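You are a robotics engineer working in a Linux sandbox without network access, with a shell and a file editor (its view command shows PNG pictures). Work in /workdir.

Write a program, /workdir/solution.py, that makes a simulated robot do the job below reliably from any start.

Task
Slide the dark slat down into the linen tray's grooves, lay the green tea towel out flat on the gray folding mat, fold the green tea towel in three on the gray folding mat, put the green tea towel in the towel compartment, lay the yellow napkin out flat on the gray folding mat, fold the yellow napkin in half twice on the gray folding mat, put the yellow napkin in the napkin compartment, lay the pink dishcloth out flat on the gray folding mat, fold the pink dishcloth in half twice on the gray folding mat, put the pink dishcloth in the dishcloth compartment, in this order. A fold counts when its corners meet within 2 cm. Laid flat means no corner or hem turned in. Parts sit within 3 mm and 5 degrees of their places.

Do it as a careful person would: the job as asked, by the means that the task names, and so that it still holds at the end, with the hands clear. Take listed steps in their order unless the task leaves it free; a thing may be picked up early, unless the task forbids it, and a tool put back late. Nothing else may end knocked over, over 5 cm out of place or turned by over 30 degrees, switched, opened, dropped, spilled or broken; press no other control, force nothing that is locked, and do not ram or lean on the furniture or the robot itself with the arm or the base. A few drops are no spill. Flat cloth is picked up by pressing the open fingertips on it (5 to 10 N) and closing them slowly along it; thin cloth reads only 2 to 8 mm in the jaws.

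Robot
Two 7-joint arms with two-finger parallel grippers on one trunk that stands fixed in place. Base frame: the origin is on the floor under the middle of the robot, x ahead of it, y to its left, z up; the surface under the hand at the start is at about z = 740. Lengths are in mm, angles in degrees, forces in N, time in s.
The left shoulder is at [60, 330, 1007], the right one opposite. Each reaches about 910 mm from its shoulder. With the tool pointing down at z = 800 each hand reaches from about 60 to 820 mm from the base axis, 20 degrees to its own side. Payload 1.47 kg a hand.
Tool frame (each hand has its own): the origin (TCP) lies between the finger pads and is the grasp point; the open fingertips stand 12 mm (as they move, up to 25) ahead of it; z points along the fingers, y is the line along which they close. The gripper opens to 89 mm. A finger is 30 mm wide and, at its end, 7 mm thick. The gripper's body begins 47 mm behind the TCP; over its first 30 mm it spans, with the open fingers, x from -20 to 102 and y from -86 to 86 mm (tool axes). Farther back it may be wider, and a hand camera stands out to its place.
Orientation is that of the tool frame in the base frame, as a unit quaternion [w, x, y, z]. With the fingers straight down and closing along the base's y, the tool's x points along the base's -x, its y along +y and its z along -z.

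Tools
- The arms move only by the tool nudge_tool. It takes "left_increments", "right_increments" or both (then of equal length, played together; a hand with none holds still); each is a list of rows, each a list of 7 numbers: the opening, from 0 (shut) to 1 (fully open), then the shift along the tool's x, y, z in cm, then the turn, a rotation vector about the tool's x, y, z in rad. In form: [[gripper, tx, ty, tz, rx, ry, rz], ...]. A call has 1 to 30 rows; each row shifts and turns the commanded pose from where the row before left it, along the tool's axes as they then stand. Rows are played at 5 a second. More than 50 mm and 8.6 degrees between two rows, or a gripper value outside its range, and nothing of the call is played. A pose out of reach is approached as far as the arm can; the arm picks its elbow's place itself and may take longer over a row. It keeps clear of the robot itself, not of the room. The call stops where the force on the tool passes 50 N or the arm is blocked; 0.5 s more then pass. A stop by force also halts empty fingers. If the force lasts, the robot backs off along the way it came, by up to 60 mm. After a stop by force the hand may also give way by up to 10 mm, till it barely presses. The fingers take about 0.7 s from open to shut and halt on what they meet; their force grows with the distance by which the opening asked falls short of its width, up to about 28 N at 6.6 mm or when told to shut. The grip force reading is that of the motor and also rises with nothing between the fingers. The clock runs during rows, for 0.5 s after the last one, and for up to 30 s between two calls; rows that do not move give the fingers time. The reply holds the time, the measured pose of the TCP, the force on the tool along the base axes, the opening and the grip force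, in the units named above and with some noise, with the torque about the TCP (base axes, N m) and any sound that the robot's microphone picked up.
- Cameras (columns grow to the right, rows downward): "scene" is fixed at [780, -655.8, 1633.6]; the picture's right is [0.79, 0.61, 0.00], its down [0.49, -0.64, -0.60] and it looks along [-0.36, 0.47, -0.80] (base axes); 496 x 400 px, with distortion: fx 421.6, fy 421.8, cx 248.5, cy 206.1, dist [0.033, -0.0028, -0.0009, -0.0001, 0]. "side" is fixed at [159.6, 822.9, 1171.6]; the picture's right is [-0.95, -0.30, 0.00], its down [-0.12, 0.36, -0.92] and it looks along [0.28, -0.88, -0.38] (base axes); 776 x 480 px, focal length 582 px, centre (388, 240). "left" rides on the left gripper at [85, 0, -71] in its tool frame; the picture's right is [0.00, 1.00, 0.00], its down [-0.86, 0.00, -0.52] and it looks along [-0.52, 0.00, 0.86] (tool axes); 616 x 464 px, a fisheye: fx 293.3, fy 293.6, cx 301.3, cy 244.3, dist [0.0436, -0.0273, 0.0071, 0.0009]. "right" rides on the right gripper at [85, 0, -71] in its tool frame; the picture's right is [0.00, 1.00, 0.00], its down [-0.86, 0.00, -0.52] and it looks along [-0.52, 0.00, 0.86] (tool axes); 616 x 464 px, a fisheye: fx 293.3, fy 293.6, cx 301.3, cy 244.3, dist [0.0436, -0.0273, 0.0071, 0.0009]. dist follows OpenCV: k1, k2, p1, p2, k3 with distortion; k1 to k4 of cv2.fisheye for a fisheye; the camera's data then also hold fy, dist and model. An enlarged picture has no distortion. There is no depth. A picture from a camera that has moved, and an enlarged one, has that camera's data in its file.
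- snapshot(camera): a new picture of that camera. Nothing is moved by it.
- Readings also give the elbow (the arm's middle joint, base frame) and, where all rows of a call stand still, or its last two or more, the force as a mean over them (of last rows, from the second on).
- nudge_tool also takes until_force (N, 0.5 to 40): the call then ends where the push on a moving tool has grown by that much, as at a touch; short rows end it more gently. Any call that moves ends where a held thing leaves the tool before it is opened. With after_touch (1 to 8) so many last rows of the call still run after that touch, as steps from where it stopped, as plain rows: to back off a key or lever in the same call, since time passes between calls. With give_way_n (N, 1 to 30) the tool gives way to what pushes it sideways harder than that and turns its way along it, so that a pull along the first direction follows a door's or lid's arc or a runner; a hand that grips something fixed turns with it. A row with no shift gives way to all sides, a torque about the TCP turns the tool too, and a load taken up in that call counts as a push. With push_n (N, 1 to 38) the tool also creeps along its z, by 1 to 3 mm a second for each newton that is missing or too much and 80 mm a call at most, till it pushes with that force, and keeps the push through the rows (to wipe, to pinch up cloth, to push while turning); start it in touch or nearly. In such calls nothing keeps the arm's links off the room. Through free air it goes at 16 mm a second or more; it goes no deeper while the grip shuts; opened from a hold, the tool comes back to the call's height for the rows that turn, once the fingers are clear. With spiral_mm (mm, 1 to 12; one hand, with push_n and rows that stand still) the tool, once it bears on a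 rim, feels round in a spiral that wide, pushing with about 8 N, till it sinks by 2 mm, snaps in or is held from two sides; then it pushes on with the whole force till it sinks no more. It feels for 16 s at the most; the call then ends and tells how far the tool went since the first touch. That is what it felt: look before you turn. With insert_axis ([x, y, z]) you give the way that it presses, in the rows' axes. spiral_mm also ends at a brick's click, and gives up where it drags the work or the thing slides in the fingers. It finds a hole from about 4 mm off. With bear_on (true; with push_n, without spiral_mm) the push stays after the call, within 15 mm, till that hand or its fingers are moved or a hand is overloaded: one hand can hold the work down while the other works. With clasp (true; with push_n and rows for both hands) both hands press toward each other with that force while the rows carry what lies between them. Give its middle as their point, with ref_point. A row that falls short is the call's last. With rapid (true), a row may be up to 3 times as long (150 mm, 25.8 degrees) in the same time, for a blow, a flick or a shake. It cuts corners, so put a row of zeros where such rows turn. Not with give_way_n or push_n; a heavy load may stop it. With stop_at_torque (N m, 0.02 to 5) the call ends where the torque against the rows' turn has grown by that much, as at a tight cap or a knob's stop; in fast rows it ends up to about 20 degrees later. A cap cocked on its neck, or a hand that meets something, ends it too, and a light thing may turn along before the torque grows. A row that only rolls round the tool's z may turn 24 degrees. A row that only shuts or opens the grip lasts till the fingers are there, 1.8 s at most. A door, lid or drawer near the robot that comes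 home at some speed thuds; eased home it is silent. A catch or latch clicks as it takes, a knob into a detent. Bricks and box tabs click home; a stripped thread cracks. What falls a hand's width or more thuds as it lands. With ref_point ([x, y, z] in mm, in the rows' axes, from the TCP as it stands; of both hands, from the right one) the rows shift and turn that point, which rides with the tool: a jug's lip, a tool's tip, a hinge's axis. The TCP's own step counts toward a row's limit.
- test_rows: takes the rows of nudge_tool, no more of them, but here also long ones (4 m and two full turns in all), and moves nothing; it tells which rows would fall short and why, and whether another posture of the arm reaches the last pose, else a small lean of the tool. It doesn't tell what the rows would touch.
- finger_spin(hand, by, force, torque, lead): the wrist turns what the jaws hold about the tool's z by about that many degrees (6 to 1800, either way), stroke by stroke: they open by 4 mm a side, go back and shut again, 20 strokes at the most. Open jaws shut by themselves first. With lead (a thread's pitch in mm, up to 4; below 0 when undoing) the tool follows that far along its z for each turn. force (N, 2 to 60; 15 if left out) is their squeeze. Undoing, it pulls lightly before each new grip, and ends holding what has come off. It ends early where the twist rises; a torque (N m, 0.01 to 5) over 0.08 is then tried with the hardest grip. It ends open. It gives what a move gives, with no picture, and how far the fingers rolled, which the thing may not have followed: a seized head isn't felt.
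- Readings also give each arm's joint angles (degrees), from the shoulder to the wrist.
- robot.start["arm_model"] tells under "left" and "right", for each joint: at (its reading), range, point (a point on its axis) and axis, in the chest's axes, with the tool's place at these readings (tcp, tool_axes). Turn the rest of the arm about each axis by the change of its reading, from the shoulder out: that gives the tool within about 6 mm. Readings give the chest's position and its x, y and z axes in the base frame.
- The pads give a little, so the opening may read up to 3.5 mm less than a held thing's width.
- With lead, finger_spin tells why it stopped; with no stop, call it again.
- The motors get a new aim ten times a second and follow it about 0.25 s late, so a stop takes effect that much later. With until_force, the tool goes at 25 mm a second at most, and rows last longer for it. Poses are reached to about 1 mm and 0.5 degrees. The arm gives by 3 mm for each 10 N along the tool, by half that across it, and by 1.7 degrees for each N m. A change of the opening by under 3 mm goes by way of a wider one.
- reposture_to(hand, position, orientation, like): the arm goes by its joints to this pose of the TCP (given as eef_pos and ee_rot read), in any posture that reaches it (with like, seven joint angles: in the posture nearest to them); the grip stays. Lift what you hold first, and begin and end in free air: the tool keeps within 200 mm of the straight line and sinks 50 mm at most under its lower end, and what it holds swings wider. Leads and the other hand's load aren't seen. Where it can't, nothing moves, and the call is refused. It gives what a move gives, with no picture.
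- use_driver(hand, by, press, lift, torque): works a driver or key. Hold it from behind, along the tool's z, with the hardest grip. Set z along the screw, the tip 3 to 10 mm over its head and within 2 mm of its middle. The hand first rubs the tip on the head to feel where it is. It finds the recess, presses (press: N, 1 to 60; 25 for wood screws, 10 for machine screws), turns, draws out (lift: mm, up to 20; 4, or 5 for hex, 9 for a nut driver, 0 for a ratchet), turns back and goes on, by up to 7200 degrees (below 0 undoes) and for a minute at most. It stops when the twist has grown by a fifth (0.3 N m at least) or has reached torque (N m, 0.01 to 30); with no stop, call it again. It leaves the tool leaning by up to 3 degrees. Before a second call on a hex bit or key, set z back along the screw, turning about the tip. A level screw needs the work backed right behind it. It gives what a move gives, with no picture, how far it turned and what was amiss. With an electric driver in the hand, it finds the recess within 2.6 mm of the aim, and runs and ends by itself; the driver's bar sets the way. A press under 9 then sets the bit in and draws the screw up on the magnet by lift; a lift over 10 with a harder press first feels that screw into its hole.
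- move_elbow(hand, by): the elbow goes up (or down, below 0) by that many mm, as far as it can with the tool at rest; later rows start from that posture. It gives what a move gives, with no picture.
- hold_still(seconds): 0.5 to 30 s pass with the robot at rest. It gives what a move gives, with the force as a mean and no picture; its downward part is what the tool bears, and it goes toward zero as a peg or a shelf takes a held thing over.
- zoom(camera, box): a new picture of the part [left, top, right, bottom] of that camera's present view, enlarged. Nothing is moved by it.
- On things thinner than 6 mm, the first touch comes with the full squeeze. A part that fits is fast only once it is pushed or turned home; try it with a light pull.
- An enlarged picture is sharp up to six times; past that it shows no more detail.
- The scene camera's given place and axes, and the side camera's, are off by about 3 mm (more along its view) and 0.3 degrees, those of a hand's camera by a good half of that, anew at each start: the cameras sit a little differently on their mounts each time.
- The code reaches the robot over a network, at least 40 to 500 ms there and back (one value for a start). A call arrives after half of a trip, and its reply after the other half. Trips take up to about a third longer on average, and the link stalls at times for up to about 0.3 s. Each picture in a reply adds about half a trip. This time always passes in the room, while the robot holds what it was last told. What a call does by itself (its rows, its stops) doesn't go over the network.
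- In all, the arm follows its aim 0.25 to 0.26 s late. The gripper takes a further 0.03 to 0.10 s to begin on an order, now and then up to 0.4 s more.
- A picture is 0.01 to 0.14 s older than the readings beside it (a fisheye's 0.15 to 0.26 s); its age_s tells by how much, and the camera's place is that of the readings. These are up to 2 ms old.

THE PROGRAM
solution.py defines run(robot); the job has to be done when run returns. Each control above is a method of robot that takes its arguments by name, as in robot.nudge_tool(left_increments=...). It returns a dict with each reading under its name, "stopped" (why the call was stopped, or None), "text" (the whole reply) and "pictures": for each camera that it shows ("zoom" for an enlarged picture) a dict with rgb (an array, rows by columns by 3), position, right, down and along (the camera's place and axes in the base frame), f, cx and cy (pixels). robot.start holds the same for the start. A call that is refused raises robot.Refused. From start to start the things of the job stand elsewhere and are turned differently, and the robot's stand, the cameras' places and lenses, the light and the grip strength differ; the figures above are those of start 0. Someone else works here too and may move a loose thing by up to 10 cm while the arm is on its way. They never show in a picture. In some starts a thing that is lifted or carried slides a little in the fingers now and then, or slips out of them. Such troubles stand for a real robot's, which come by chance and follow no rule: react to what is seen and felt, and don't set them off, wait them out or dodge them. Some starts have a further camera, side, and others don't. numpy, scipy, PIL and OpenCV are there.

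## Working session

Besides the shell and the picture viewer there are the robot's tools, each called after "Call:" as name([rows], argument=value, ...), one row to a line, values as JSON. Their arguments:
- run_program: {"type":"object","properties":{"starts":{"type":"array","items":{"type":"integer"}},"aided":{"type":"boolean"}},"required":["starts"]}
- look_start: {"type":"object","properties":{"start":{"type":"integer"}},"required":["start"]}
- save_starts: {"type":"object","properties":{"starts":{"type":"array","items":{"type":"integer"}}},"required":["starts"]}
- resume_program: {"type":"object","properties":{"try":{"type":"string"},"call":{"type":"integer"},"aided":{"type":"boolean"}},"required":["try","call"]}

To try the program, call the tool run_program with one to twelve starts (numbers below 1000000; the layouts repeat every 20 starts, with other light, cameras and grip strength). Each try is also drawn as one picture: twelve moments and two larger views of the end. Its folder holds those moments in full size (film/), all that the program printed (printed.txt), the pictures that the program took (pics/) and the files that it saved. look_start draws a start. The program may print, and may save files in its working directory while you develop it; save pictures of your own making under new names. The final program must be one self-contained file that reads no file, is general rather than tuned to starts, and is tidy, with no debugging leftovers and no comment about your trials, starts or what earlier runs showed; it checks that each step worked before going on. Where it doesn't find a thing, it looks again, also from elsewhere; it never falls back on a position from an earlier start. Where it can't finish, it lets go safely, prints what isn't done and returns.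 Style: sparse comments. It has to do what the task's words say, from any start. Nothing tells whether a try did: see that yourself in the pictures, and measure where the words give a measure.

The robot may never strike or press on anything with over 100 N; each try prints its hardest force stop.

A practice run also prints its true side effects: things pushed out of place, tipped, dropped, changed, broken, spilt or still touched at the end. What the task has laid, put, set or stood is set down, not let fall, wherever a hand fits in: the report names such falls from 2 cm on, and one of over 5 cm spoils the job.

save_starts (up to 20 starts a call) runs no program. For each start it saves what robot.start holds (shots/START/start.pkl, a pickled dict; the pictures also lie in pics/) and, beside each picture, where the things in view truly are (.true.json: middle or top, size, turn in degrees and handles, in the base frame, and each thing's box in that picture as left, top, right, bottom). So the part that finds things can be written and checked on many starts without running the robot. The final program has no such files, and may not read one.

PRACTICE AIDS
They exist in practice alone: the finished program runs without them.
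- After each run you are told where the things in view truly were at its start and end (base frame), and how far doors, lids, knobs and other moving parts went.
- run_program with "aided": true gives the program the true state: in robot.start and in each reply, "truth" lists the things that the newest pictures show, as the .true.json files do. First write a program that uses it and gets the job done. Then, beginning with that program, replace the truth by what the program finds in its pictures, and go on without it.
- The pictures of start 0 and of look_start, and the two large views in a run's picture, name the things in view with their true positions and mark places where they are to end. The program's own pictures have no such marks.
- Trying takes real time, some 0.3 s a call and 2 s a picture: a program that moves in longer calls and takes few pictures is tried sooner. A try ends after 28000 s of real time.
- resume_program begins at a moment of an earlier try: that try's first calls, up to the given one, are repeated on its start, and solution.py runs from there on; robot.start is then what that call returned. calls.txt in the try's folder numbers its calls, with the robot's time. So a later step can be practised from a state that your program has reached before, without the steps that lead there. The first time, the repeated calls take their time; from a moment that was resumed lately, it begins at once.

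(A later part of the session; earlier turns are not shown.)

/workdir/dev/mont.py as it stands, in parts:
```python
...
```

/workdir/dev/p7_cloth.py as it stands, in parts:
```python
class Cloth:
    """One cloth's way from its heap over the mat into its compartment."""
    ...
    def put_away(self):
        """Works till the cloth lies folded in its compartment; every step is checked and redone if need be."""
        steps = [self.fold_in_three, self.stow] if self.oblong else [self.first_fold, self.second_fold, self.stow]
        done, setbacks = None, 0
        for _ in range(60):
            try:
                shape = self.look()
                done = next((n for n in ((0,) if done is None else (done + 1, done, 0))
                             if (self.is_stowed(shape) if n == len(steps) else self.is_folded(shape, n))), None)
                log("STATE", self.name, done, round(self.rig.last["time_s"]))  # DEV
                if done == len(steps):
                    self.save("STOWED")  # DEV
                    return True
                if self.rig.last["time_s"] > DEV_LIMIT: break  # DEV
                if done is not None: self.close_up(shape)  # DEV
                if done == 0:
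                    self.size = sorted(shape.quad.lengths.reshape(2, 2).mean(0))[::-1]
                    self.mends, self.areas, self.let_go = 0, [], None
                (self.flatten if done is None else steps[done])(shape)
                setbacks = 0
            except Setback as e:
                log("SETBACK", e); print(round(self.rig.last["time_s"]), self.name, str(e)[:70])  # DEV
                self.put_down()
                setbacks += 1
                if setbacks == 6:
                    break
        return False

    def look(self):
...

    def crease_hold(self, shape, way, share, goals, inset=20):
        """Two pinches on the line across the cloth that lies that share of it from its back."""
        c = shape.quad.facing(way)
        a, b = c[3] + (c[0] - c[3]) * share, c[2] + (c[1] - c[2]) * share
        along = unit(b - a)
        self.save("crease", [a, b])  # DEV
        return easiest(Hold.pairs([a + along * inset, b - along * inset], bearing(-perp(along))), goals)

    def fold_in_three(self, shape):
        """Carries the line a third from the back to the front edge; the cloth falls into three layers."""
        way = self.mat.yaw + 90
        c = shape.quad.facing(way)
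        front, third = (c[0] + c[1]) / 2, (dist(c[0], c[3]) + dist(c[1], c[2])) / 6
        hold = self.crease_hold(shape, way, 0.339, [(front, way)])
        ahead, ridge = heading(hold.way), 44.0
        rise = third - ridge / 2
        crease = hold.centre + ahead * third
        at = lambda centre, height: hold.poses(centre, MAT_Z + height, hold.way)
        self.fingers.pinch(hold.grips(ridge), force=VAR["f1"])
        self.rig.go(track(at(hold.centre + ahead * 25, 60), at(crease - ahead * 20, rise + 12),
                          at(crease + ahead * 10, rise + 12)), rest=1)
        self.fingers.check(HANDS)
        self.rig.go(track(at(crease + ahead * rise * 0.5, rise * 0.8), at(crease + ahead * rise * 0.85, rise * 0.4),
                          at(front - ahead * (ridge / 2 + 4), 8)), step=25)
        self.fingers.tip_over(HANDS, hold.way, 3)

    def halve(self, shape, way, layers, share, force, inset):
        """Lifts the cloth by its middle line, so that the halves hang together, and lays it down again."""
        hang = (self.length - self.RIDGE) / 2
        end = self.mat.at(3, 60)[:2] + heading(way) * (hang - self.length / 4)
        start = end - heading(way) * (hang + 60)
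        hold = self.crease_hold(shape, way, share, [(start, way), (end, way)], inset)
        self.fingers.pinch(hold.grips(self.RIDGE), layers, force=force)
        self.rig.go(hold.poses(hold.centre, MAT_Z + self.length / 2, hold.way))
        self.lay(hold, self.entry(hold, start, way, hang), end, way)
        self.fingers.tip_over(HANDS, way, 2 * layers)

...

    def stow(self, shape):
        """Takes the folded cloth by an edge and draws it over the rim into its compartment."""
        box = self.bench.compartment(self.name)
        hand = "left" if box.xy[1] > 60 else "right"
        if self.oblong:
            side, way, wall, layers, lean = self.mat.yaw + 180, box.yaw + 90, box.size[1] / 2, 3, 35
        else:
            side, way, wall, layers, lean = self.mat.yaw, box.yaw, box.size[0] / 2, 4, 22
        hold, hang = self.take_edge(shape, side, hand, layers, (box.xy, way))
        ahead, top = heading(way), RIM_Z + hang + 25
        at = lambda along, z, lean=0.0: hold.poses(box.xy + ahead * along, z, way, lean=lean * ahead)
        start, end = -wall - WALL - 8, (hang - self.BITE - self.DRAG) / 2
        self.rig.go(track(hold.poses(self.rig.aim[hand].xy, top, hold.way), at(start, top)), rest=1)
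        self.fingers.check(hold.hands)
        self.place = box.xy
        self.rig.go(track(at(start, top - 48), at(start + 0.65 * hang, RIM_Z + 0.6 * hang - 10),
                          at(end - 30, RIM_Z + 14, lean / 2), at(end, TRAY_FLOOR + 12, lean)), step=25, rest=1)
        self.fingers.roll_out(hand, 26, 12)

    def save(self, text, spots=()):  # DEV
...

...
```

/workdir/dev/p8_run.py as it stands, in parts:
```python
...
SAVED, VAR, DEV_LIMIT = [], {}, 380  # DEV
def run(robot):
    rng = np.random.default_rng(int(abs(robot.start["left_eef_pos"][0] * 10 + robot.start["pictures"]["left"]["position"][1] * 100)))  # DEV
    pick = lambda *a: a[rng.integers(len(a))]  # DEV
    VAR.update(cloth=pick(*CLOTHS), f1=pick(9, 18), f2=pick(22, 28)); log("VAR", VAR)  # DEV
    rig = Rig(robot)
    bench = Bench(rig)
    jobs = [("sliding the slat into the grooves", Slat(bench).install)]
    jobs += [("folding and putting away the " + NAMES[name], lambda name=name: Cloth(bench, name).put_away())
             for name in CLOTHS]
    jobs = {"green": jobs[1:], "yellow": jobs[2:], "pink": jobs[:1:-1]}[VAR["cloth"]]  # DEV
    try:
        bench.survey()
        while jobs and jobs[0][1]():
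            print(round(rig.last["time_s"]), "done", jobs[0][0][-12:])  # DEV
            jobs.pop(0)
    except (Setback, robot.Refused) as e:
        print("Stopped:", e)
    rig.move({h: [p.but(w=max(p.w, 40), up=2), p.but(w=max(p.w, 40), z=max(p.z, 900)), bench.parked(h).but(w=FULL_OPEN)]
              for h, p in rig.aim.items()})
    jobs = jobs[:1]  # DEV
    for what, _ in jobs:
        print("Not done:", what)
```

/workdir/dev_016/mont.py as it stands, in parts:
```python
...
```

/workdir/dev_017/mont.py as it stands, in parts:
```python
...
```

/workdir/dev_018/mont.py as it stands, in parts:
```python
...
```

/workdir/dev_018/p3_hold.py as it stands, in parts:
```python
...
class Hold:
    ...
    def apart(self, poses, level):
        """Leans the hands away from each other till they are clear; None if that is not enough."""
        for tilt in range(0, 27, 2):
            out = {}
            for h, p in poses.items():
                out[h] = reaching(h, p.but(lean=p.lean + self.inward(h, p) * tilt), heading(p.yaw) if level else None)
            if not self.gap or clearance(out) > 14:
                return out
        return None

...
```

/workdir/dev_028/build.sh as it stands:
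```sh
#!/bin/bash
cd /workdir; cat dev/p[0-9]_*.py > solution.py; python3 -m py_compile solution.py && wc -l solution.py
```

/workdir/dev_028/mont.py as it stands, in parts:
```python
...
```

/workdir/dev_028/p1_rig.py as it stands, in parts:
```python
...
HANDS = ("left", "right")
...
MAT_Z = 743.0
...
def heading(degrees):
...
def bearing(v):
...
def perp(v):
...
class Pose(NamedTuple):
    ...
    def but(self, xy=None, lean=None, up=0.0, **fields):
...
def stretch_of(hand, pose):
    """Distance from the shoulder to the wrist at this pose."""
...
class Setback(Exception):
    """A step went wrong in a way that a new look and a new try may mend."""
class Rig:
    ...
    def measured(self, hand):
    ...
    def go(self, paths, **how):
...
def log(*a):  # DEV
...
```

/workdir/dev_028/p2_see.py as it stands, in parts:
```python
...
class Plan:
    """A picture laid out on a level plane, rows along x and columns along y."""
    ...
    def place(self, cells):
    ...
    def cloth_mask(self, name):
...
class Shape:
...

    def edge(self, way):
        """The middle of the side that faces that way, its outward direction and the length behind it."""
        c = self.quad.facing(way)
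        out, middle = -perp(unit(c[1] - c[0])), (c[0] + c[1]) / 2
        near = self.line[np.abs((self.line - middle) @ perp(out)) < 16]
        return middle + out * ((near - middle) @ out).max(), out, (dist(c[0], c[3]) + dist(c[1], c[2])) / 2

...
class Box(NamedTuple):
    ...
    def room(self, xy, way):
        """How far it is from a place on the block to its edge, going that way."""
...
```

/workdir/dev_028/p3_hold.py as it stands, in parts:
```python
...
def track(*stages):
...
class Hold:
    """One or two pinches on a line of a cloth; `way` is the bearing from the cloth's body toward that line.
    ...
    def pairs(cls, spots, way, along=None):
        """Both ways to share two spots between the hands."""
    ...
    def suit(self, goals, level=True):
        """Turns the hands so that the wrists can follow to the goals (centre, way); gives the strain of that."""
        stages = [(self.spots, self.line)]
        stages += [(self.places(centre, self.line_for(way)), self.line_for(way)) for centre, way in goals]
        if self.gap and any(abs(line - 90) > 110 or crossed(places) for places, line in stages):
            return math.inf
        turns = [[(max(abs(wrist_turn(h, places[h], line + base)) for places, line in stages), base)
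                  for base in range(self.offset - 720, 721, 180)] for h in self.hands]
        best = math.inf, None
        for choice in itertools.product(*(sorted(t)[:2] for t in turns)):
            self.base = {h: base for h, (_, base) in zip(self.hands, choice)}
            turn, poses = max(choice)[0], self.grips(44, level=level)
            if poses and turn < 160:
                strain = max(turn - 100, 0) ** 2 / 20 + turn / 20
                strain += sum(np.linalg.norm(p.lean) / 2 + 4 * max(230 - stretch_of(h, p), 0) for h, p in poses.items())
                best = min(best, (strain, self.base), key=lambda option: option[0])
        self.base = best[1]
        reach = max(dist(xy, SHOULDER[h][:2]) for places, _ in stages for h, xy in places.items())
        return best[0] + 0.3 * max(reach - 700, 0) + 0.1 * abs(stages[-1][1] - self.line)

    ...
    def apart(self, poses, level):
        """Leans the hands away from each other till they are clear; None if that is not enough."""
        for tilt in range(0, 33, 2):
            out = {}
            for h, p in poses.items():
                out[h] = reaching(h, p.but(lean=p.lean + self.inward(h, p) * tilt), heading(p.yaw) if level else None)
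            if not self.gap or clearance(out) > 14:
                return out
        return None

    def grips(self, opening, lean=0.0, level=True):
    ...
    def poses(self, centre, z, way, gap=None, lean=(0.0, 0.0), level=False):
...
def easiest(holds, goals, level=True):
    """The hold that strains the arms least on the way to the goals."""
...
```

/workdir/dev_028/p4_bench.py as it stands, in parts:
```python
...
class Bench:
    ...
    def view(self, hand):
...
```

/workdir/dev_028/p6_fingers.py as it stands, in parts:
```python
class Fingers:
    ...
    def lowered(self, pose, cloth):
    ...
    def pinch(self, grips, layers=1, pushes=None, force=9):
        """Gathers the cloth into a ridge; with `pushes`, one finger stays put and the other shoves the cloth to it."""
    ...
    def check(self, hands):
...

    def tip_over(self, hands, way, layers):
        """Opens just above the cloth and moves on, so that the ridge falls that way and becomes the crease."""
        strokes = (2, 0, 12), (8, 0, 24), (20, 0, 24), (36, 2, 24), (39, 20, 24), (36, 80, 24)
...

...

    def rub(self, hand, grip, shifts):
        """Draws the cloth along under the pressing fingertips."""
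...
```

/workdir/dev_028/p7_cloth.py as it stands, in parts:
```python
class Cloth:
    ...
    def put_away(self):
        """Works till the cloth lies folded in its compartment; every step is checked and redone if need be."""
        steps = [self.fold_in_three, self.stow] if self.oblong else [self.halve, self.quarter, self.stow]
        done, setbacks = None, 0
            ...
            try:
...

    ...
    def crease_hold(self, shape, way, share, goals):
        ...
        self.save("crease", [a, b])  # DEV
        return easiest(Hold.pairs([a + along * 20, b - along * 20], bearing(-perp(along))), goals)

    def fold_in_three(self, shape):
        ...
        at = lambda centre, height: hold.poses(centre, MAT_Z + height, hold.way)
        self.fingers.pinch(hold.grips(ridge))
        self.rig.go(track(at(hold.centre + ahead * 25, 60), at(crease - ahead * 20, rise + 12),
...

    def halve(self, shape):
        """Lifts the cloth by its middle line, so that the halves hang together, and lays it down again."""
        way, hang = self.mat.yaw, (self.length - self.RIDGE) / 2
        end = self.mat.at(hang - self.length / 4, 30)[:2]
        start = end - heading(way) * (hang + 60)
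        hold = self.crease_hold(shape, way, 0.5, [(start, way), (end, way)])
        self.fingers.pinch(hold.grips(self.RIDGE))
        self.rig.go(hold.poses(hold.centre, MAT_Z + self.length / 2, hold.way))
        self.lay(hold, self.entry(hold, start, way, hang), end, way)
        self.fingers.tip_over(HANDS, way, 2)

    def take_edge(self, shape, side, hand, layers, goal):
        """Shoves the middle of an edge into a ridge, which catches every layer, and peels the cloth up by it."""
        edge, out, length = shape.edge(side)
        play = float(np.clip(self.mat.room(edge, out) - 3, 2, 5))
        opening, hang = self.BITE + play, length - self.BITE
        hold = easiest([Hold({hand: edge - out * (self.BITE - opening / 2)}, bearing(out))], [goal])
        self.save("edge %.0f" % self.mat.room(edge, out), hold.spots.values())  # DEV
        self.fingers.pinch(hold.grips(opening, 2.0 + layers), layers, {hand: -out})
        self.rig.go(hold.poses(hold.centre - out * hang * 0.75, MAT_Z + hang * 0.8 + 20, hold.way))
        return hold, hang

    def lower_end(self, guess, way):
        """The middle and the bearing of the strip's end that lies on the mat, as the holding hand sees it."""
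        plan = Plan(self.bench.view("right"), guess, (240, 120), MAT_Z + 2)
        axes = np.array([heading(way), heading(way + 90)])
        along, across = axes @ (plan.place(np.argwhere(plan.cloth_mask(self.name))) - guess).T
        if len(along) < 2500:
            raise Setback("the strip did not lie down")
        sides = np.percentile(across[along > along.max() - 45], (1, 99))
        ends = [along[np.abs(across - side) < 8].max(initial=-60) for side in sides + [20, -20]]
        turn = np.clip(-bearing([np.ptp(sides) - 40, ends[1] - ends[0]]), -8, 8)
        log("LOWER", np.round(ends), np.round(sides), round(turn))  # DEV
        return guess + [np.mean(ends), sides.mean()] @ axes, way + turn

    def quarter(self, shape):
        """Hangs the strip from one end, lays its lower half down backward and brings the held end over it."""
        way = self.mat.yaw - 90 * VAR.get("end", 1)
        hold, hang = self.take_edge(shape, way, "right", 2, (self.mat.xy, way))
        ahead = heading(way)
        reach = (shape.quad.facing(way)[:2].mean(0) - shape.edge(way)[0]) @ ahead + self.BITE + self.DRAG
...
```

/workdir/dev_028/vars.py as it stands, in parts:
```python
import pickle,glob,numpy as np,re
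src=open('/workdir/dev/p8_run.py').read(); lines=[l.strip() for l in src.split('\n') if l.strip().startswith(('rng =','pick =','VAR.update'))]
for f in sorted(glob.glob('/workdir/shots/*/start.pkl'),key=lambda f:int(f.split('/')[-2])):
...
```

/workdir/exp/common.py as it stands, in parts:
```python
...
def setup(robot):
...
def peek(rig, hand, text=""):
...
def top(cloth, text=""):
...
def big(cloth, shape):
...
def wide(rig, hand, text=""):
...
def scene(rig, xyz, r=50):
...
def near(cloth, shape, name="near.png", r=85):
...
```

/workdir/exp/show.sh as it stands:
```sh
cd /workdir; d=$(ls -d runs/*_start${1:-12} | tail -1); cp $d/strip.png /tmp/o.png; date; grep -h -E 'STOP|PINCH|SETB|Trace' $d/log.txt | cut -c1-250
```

```bash
cd /workdir; python3 - <<'EOF'
p='dev/p7_cloth.py'; s=open(p).read()
a=s.index('    def halve(self'); b=s.index('    def stow(self')
s=s[:a]+'''    def halve(self, shape):
        """Lifts the cloth by its middle line, so that the halves hang together, and lays it down again."""
        way, hang = self.mat.yaw + 90, (self.length - self.RIDGE) / 2
        end = self.mat.at(3, 45)[:2] + heading(way) * (hang - self.length / 4)
        start = end - heading(way) * (hang + 60)
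        hold = self.crease_hold(shape, self.mat.yaw, 0.5, [(start, way), (end, way)])
        at = lambda back, height, lean: hold.poses(end - heading(way) * back, MAT_Z + height, way, lean=-lean * heading(way))
        self.fingers.pinch(hold.grips(self.RIDGE))
        self.rig.go(hold.poses(hold.centre, MAT_Z + self.length / 2 + 10, hold.way))
        entry = self.entry(hold, start, way, hang)
        self.rig.go(entry[0], rest=1)
        self.fingers.check(HANDS)
        self.rig.go(track(entry[1], at(35, 28, 20), at(0, 9, 30)), step=[35, 40, 15], rest=1)
        self.fingers.tip_over(HANDS, way, 2)

    def take_edge(self, shape, side, hands, layers, goal):
        """Shoves an edge into a ridge, which catches every layer, and peels the cloth up by it."""
        aside = 42 * (len(hands) - 1)
        edge, out, length = shape.edge(side, aside + 16)
        play = float(np.clip(self.mat.room(edge, out) - 7, -8, 5))
        opening, hang = self.BITE + play, length - self.BITE
        spots = [edge - out * (self.BITE - opening / 2) + perp(out) * k * aside for k in (1, -1)]
        hold = easiest(Hold.pairs(spots, bearing(out)) if aside else [Hold({hands[0]: spots[0]}, bearing(out))], [goal])
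        self.save("edge %.0f" % self.mat.room(edge, out), hold.spots.values())  # DEV
        self.fingers.pinch(hold.grips(opening, 2.0 + layers), layers, {h: -out for h in hands}, VAR["fs"])
        self.rig.go(hold.poses(hold.centre - out * hang * 0.75, MAT_Z + hang * 0.8 + 20, hold.way))
        return hold, hang

    def lower_end(self, guess, way):
        """The middle and the bearing of the strip's end that lies on the mat, as a holding hand sees it."""
        plan = Plan(self.bench.view("right"), guess, (120, 240), MAT_Z + 2)
        axes = np.array([heading(way), heading(way + 90)])
        along, across = axes @ (plan.place(np.argwhere(plan.cloth_mask(self.name))) - guess).T
        cv2.imwrite("lower%02d.jpg" % len(SAVED), np.clip(plan.rgb, 0, 255).astype(np.uint8)[:, :, ::-1])  # DEV
        if len(along) < 2500:
            raise Setback("the strip did not lie down")
        sides = np.percentile(across[along > along.max() - 45], (1, 99))
        ends = [along[np.abs(across - side) < 8].max(initial=-60) for side in sides + [20, -20]]
        turn = np.clip(-bearing([np.ptp(sides) - 40, ends[1] - ends[0]]), -8, 8)
        log("LOWER", np.round(ends), np.round(sides), round(turn))  # DEV
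        return guess + [np.mean(ends), sides.mean()] @ axes, way + turn

    def quarter(self, shape):
        """Hangs the strip from one end, lays its lower half down backward and brings the held end over it."""
        way, free_end = self.mat.yaw + 180, self.mat.at(-70, 70)[:2]
        hold, hang = self.take_edge(shape, way, HANDS, 2, (free_end, way))
        reach, laid = self.BITE + self.DRAG, self.length / 2 + 30
        at = lambda back, height, lean=0.0: hold.poses(free_end - heading(way) * back, MAT_Z + height, way,
                                                       lean=lean * heading(way))
        self.rig.go(at(-35, hang + 20), rest=2)
        self.fingers.check(HANDS)
        self.rig.go(track(at(35, hang - 30), at(laid, hang - laid + 6), at(laid - 30, 62)), step=[25, 35, 25], rest=1)
        free_end, way = self.lower_end(free_end, way)
        self.rig.go(track(at(reach + 40, 55, 15), at(reach + 10, 30, 30), at(reach, 12, 40)), step=20, rest=1)
        self.fingers.roll_out(HANDS, way, 30, VAR["stroke"])

'''+s[b:]
s=s.replace('[self.first_fold, self.second_fold, self.stow]','[self.halve, self.quarter, self.stow]')
s=s.replace('self.take_edge(shape, side, hand, layers, (box.xy, way))','self.take_edge(shape, side, [hand], layers, (box.xy, way))')
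s=s.replace('self.fingers.roll_out(hand, 26, 12)','self.fingers.roll_out([hand], way, 26, 12)')
s=s.replace('self.fingers.pinch(hold.grips(ridge), force=VAR["f1"])','self.fingers.pinch(hold.grips(ridge))')
s=s.replace('at(front - ahead * (ridge / 2 + 4), 8)), step=25)','at(front - ahead * (ridge / 2 + 4), 8)), step=25, rest=1)')
s=s.replace('goals, inset=20):','goals):').replace('along * inset, b - along * inset','along * 20, b - along * 20')
open(p,'w').write(s)
p='dev/p6_fingers.py'; s=open(p).read()
a=s.index('    def tip_over(self'); b=s.index('    def rub(self')
s=s[:a]+'''    def trimmed(self, hand):
        """The commanded pose, shifted by what the arm falls short of it."""
        aim = self.rig.aim[hand]
        return aim.but(**dict(zip("xyz", 2 * np.array(aim[:3]) - self.rig.measured(hand)[:3])))

    def tip_over(self, hands, way, layers):
        """Opens just above the cloth and moves on, so that the ridge falls that way and becomes the crease."""
        strokes = (2, 0, 12), (8, 0, 24), (20, 0, 24), (36, 2, 24), (39, 20, 24), (36, 80, 24)
        paths = {}
        for h in hands:
            p, short = self.rig.aim[h], min(self.trimmed(h).z - self.rig.aim[h].z, 4)
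            paths[h] = [self.lowered(p.but(xy=p.xy + heading(way) * on, w=w), 3 + 1.5 * layers + up + 0.7 * short)
                        for on, up, w in strokes]
        self.rig.go(paths)

    def roll_out(self, hands, way, opening, stroke):
        """Opens the leaning fingers and sweeps the lower one under the ridge, which rolls out to the edge."""
        ahead, opened = heading(way), {}
        for h in hands:
            p = self.rig.aim[h]
            level, rise = heading(p.lean @ ahead) * opening / 2
            opened[h] = p.but(xy=p.xy + ahead * level, up=rise, w=opening)
        self.rig.go(opened, least=2, rest=1)
        self.rig.go({h: [p.but(xy=p.xy + ahead * stroke, up=up) for up in (1, 70)] for h, p in opened.items()}, step=[10, 35])

'''+s[b:]
open(p,'w').write(s)
p='dev/p2_see.py'; s=open(p).read()
s=s.replace('''    def edge(self, way):
        """The middle of the side that faces that way, its outward direction and the length behind it."""''','''    def edge(self, way, aside):
        """The outermost reach of the middle of the side that faces that way, its direction and the length behind it."""''').replace('@ perp(out)) < 16]','@ perp(out)) < aside]')
open(p,'w').write(s)
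p='dev/p3_hold.py'; s=open(p).read()
s=s.replace('''                strain += sum(np.linalg.norm(p.lean) / 2 + 4 * max(230 - stretch_of(h, p), 0) for h, p in poses.items())
''','''                strain += sum(np.linalg.norm(p.lean) * (3 if 0 < self.gap < 120 else 0.5)
                              + 4 * max(230 - stretch_of(h, p), 0) for h, p in poses.items())
''').replace('range(0, 33, 2)','range(0, 27, 2)')
open(p,'w').write(s)
p='dev/p8_run.py'; s=open(p).read()
s=s.replace('f1=pick(9, 18), f2=pick(22, 28))','fs=pick(9, 14), stroke=pick(12, 24))')
open(p,'w').write(s)
EOF
sed -i 's/^SAVED, VAR, DEV_LIMIT = .*/SAVED, VAR, DEV_LIMIT = [], dict(stroke=16, fs=12), 1e9/' exp/common.py
cat > exp/e9.py <<'EOF'


def run(robot):
    rig, bench = setup(robot)
    cloth = Cloth(bench, "yellow"); cloth.place = bench.mat.xy
    shape = cloth.look(); print(shape.quad.lengths.round())
    f = cloth.fingers; t0, r0 = f.tip_over, f.roll_out
    def t1(*a): scene(rig, [400, 20, 750], 50); t0(*a)
    def r1(*a): peek(rig, "right", "end"); wide(rig, "left"); r0(*a)
    f.tip_over, f.roll_out = t1, r1
    l0 = cloth.lower_end
    def l1(*a): wide(rig, "right"); scene(rig, [400, 0, 770], 40); return l0(*a)
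    cloth.lower_end = l1
    cloth.halve(shape); shape = top(cloth); big(cloth, shape); near(cloth, shape, "n1.png", 125)
    cloth.quarter(shape); shape = top(cloth); big(cloth, shape); near(cloth, shape, "n2.png")
EOF
python3 dev/t.py 1 3; grep -A16 'STATE pink 0' /tmp/mk/log.txt | tail -14 | sed 's/ err [^|]*//g' | cut -c1-200;  grep -A14 'STATE pink 1' /tmp/mk/log.txt | sed 's/ err [^|]*//g' | cut -c1-200; exp/build.sh exp/e9.py; grep -n -E ' (5[5-9]|6[0-5])\.[0-9]' runs/035_start2/calls.txt | cut -c1-100
```

```text
172 done ellow napkin
== 1 yellow 175 7 8 ['drag', '0.7 180 hem', '2.0 0 hem', 'crease', 'crease', 'edge 16', 'edge 77', 'STOWED']
178 done nk dishcloth
== 2 pink 180 7 8 ['drag', '2.0 0 hem', '2.0 0 hem', 'crease', 'crease', 'edge 18', 'edge 76', 'STOWED']
  126.8 n7 l [394, 39, 741, 93, 0, 0, 56]| r [405, -180, 741, -267, 0, 0, 56]
PRESS [('left', np.float64(6.0)), ('right', np.float64(6.0))]
  129.0 n8 l [394, 40, 743, 93, 0, 0, 0]| r [405, -178, 743, -267, 0, 0, 0]
PINCH [('left', 4.0), ('right', 4.0)]
  130.4 n4 l [394, 39, 881, 93, 0, 0, 0]| r [405, -180, 881, -267, 0, 0, 0]
  133.4 n12 l [295, -149, 865, 180, 0, 0, 0]| r [513, -149, 865, -180, 0, 0, 0]
  135.8 n9 l [295, 11, 752, 180, -2, -27, 0]| r [513, 11, 752, -180, 0, -30, 0]
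  137.8 n7 l [295, 47, 836, 180, -5, -24, 24]| r [513, 47, 836, -180, 0, -30, 24]
  139.6 n6 r [331, -70, 1040, -180, 12, 0, 89]| l [400, 290, 980, 180, 0, 0, 24]
LOOK pink area 34450.0 True [132. 258. 132. 258.] misfit 1.6 [2. 1. 2. 1.] [404. -11.] yaw 1
EXCESS 1 [-0.4  2.8 -0.4  2.8]
STATE pink 1 140
SAVE 5 edge 18
  141.4 n6 l [295, 30, 836, 271, 4, -8, 53]| r [296, -54, 836, -269, 4, 8, 53]
STATE pink 1 140
SAVE 5 edge 18
  141.4 n6 l [295, 30, 836, 271, 4, -8, 53]| r [296, -54, 836, -269, 4, 8, 53]
  143.4 n7 l [295, 30, 746, 271, 4, -8, 53]| r [296, -54, 746, -269, 4, 8, 53]
PRESS [('left', np.float64(6.0)), ('right', np.float64(6.0))]
  145.6 n8 l [323, 31, 748, 271, 4, -8, 0]| r [324, -53, 748, -269, 4, 8, 0]
PINCH [('left', 4.0), ('right', 4.0)]
  147.4 n6 l [452, 32, 931, 271, 0, -8, 0]| r [454, -52, 931, -269, 0, 8, 0]
  149.2 n6 l [296, 42, 973, 270, 0, -8, 0]| r [296, -42, 973, -270, 0, 8, 0]
  152.2 n12 l [459, 42, 805, 270, 0, -8, 0]| r [459, -42, 805, -270, 0, 8, 0]
LOWER [57. 56.] [-53.  77.] 1
  155.0 n11 l [330, 31, 755, 271, -40, -8, 0]| r [331, -53, 755, -269, -40, 8, 0]
  156.2 n3 l [319, 30, 765, 271, -40, -8, 30]| r [319, -54, 765, -269, -40, 8, 30]
  157.8 n5 l [295, 30, 835, 271, -40, -8, 30]| r [295, -54, 835, -269, -40, 8, 30]
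  160.2 n9 r [331, -70, 1040, -180, 12, 0, 89]| l [400, 290, 980, 180, 0, 0, 30]
28:28 56.5 s nudge_tool
29:29 58.0 s nudge_tool
30:30 60.6 s nudge_tool
31:31 62.4 s nudge_tool
32:32 62.5 s snapshot
33:33 65.3 s nudge_tool
```

Call:
resume_program(try="035_start2", call=31)

```text
start 2: the program ran to its end; ended at 110 s after 34 calls; force stops 0; side effects: none; picture: runs/036_start2/film.png
truly, at the start (base frame, mm): dark slat middle [499.0, -445.0, 773.0], turned -2.0 degrees; green tea towel middle [374.0, -418.0, 758.0]; gray folding mat top [401.0, -70.0, 743.0], turned -90.0 degrees; towel compartment top [652.0, -314.0, 746.0], turned -90.0 degrees; yellow napkin middle [387.0, 293.0, 759.0]; napkin compartment top [652.0, -53.0, 746.0], turned -90.0 degrees; pink dishcloth middle [540.0, 346.0, 756.0]; dishcloth compartment top [652.0, 131.0, 746.0], turned -90.0 degrees; linen tray middle [652.0, -130.0, 761.0], turned -90.0 degrees; slat stand middle [499.0, -445.0, 751.0], turned -2.0 degrees
truly, at the end (base frame, mm): dark slat middle [499.0, -445.0, 773.0], turned -2.0 degrees; green tea towel middle [374.0, -418.0, 758.0]; gray folding mat top [401.0, -70.0, 743.0], turned -90.0 degrees; towel compartment top [652.0, -314.0, 746.0], turned -90.0 degrees; yellow napkin middle [390.0, 51.0, 752.0]; napkin compartment top [652.0, -53.0, 746.0], turned -90.0 degrees; pink dishcloth middle [541.0, 346.0, 756.0]; dishcloth compartment top [652.0, 131.0, 746.0], turned -90.0 degrees
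[252. 264. 269. 257.]
 [269. 152. 266. 128.] 8 [405. -37.]
 [160. 154. 125. 159.] 50 [385.  42.]
```

```bash
cd /workdir; bash exp/show.sh 2; grep LOWER $(ls -d runs/*_start2 | tail -1)/log.txt
```

```text
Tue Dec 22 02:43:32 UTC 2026
PINCH [('left', 3.5), ('right', 2.2)]
PINCH [('left', 3.1), ('right', 2.4)]
LOWER [ 8. -0.] [-115.   34.] 4
```

View /tmp/o.png

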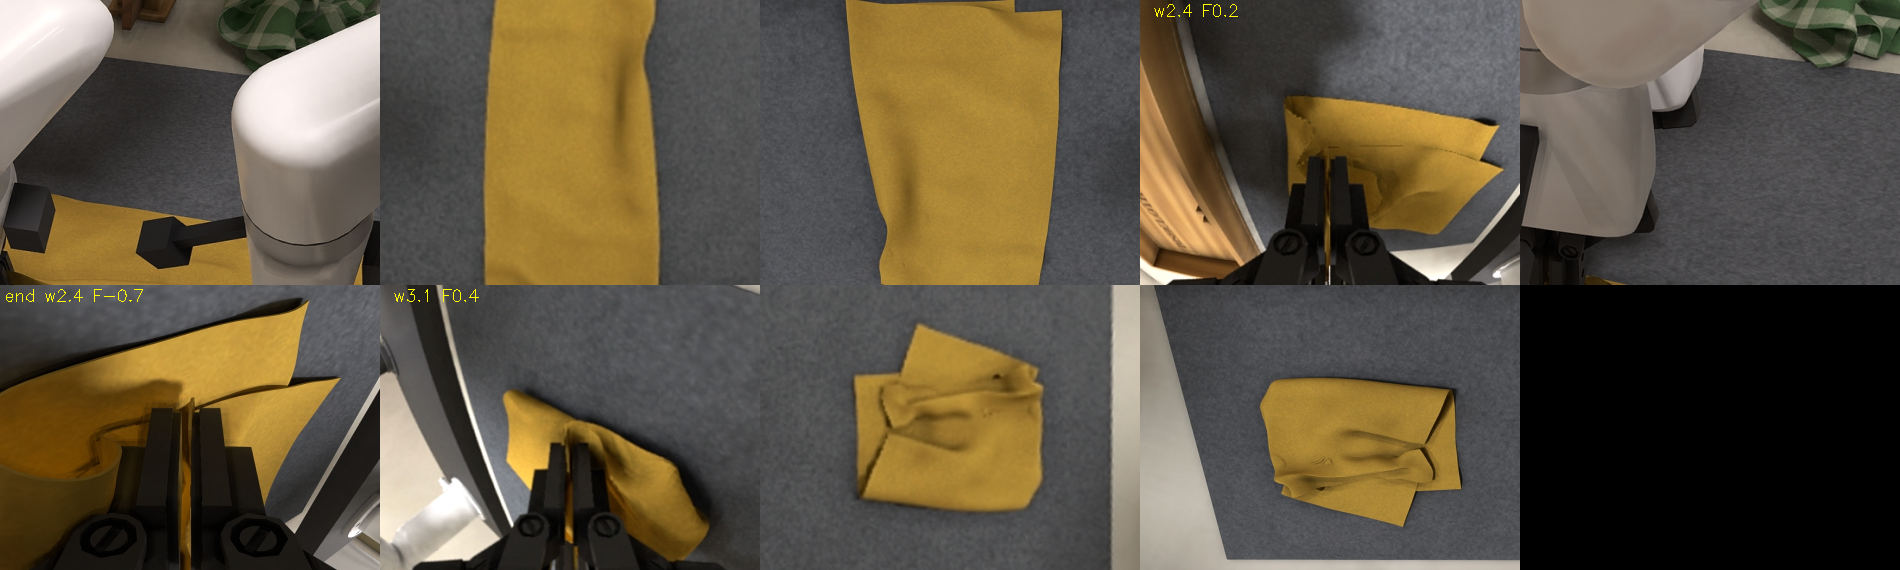

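```bash
cd /workdir; d=$(ls -d runs/*_start2 | tail -1); sed 's/ q \[[^]]*\]//g' $d/log.txt | cut -c1-230 | head -22; python3 dev/mont.py 3 600 $d/top00.jpg $d/n1.png $d/top01.jpg
```

```text
  62.1 n2 r [331, -70, 1040, -180, 12, 0, 89] err [0.8, -0.5, -0.6, 0.0] F [-0.7, -0.6, -1.2] w 88.4 | l [400, 290, 980, 180, 0, 0, 42] err [0.3, 0.3, -0.3, -0.5] F [0.9, -0.3, -0.1] w 41.9 
LOOK yellow area 68460.0 True [252. 264. 269. 257.] misfit 6.4 [1. 5. 6. 0.] [421. -19.] yaw -10
TRAY [ 8.1 -0.2] 0.0 0.99
SAVE 0 crease
  65.5 n6 l [438, 90, 831, 81, 0, 0, 56] err [-1.2, 0.8, -1.5, -0.3] F [-0.3, -0.4, 0.0] w 55.9 | r [404, -128, 831, -279, 0, 0, 56] err [2.8, -1.0, 1.3, 0.4] F [0.0, 0.5, -0.1] w 55.8 
  67.6 n7 l [438, 90, 741, 81, 0, 0, 56] err [0.1, 1.2, 1.1, -0.3] F [-0.1, 0.1, 2.3] w 55.9 | r [404, -128, 741, -279, 0, 0, 56] err [3.1, -0.8, 1.1, 0.2] F [-0.2, -0.4, 1.4] w 55.8 
  68.8 n3 l [438, 90, 741, 81, 0, 0, 56] err [0.0, 1.2, 1.0, -0.3] F [0.7, 0.2, 2.5] w 55.9 | r [404, -128, 739, -279, 0, 0, 56] err [3.4, -0.4, 2.7, 0.2] F [-1.4, -2.9, 8.1] w 56.6 
PRESS [('left', np.float64(2.5)), ('right', np.float64(8.1))]
  71.2 n8 l [438, 91, 742, 81, 0, 0, 0] err [-0.7, 0.0, 2.6, -0.5] F [-0.6, 0.6, 4.6] w 3.5 | r [404, -127, 742, -279, 0, 0, 0] err [2.3, -0.2, 2.9, 0.2] F [-2.2, 0.3, 6.7] w 2.2 
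PINCH [('left', 3.5), ('right', 2.2)]
  73.4 n4 l [438, 90, 883, 81, 0, 0, 0] err [-1.8, 0.7, -1.0, -0.4] F [-0.2, 0.3, -0.5] w 2.5 | r [404, -128, 883, -279, 0, 0, 0] err [4.1, -1.2, -0.6, 0.1] F [0.2, -0.6, -0.7] w 2.2 
  77.6 n14 l [294, -150, 867, 180, 0, 0, 0] err [-1.3, 1.9, -0.4, -0.5] F [1.4, -0.9, -0.1] w 1.7 | r [514, -150, 867, -180, 0, 0, 0] err [1.5, -0.0, -0.2, 0.1] F [-0.4, -0.3, 0.8] w 2.2 
  80.0 n9 l [294, 12, 752, 180, -2, -27, 0] err [-2.1, 0.7, 0.6, -0.2] F [-0.2, 0.0, 0.0] w 1.7 | r [514, 12, 752, -180, 0, -30, 0] err [1.6, -0.7, -0.6, 0.0] F [-1.0, -0.3, -0.8] w 2.2 
  82.4 n7 l [294, 48, 835, 180, -5, -24, 24] err [-2.8, 2.7, -0.5, -0.1] F [0.5, 0.3, 0.3] w 23.8 | r [514, 48, 836, -180, 0, -30, 24] err [2.2, -0.5, -0.1, 0.0] F [-0.8, -1.1, -0.2] w 23.6 
  84.2 n6 r [331, -70, 1040, -180, 12, 0, 89] err [-0.6, 1.1, -0.7, 0.1] F [0.3, -0.2, -0.5] w 88.8 | l [400, 290, 980, 180, 0, 0, 24] err [-1.8, 0.6, -1.7, -0.2] F [0.9, 0.5, -0.7] w 23.8 
LOOK yellow area 37811.0 True [269. 152. 266. 128.] misfit 7.8 [5. 5. 4. 2.] [405. -37.] yaw -2
TRAY [ 7.2 -1.9] 0.1 0.99
SAVE 1 edge 14
  87.2 n6 l [294, 2, 837, 266, 3, -12, 53] err [2.0, 2.2, 2.5, 0.1] F [-1.0, -0.9, -0.7] w 52.9 | r [288, -81, 835, -274, 4, 2, 53] err [2.1, -0.4, -0.1, 0.2] F [-0.2, 0.5, 1.1] w 52.6 
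  89.2 n7 l [294, 2, 747, 266, 3, -12, 53] err [1.8, 2.0, 0.9, -0.2] F [0.3, 0.2, 0.3] w 52.9 | r [288, -81, 744, -274, 4, 2, 53] err [1.7, -1.8, -0.6, 0.4] F [-0.2, -1.4, 3.4] w 52.6 
  90.4 n3 l [294, 2, 745, 266, 3, -12, 53] err [2.0, 1.6, 1.6, -0.2] F [0.0, 0.5, 3.0] w 52.9 | r [288, -81, 744, -274, 4, 2, 53] err [1.7, -1.8, -0.6, 0.4] F [-0.3, -1.6, 3.8] w 52.6 
PRESS [('left', np.float64(3.0)), ('right', np.float64(3.8))]
```

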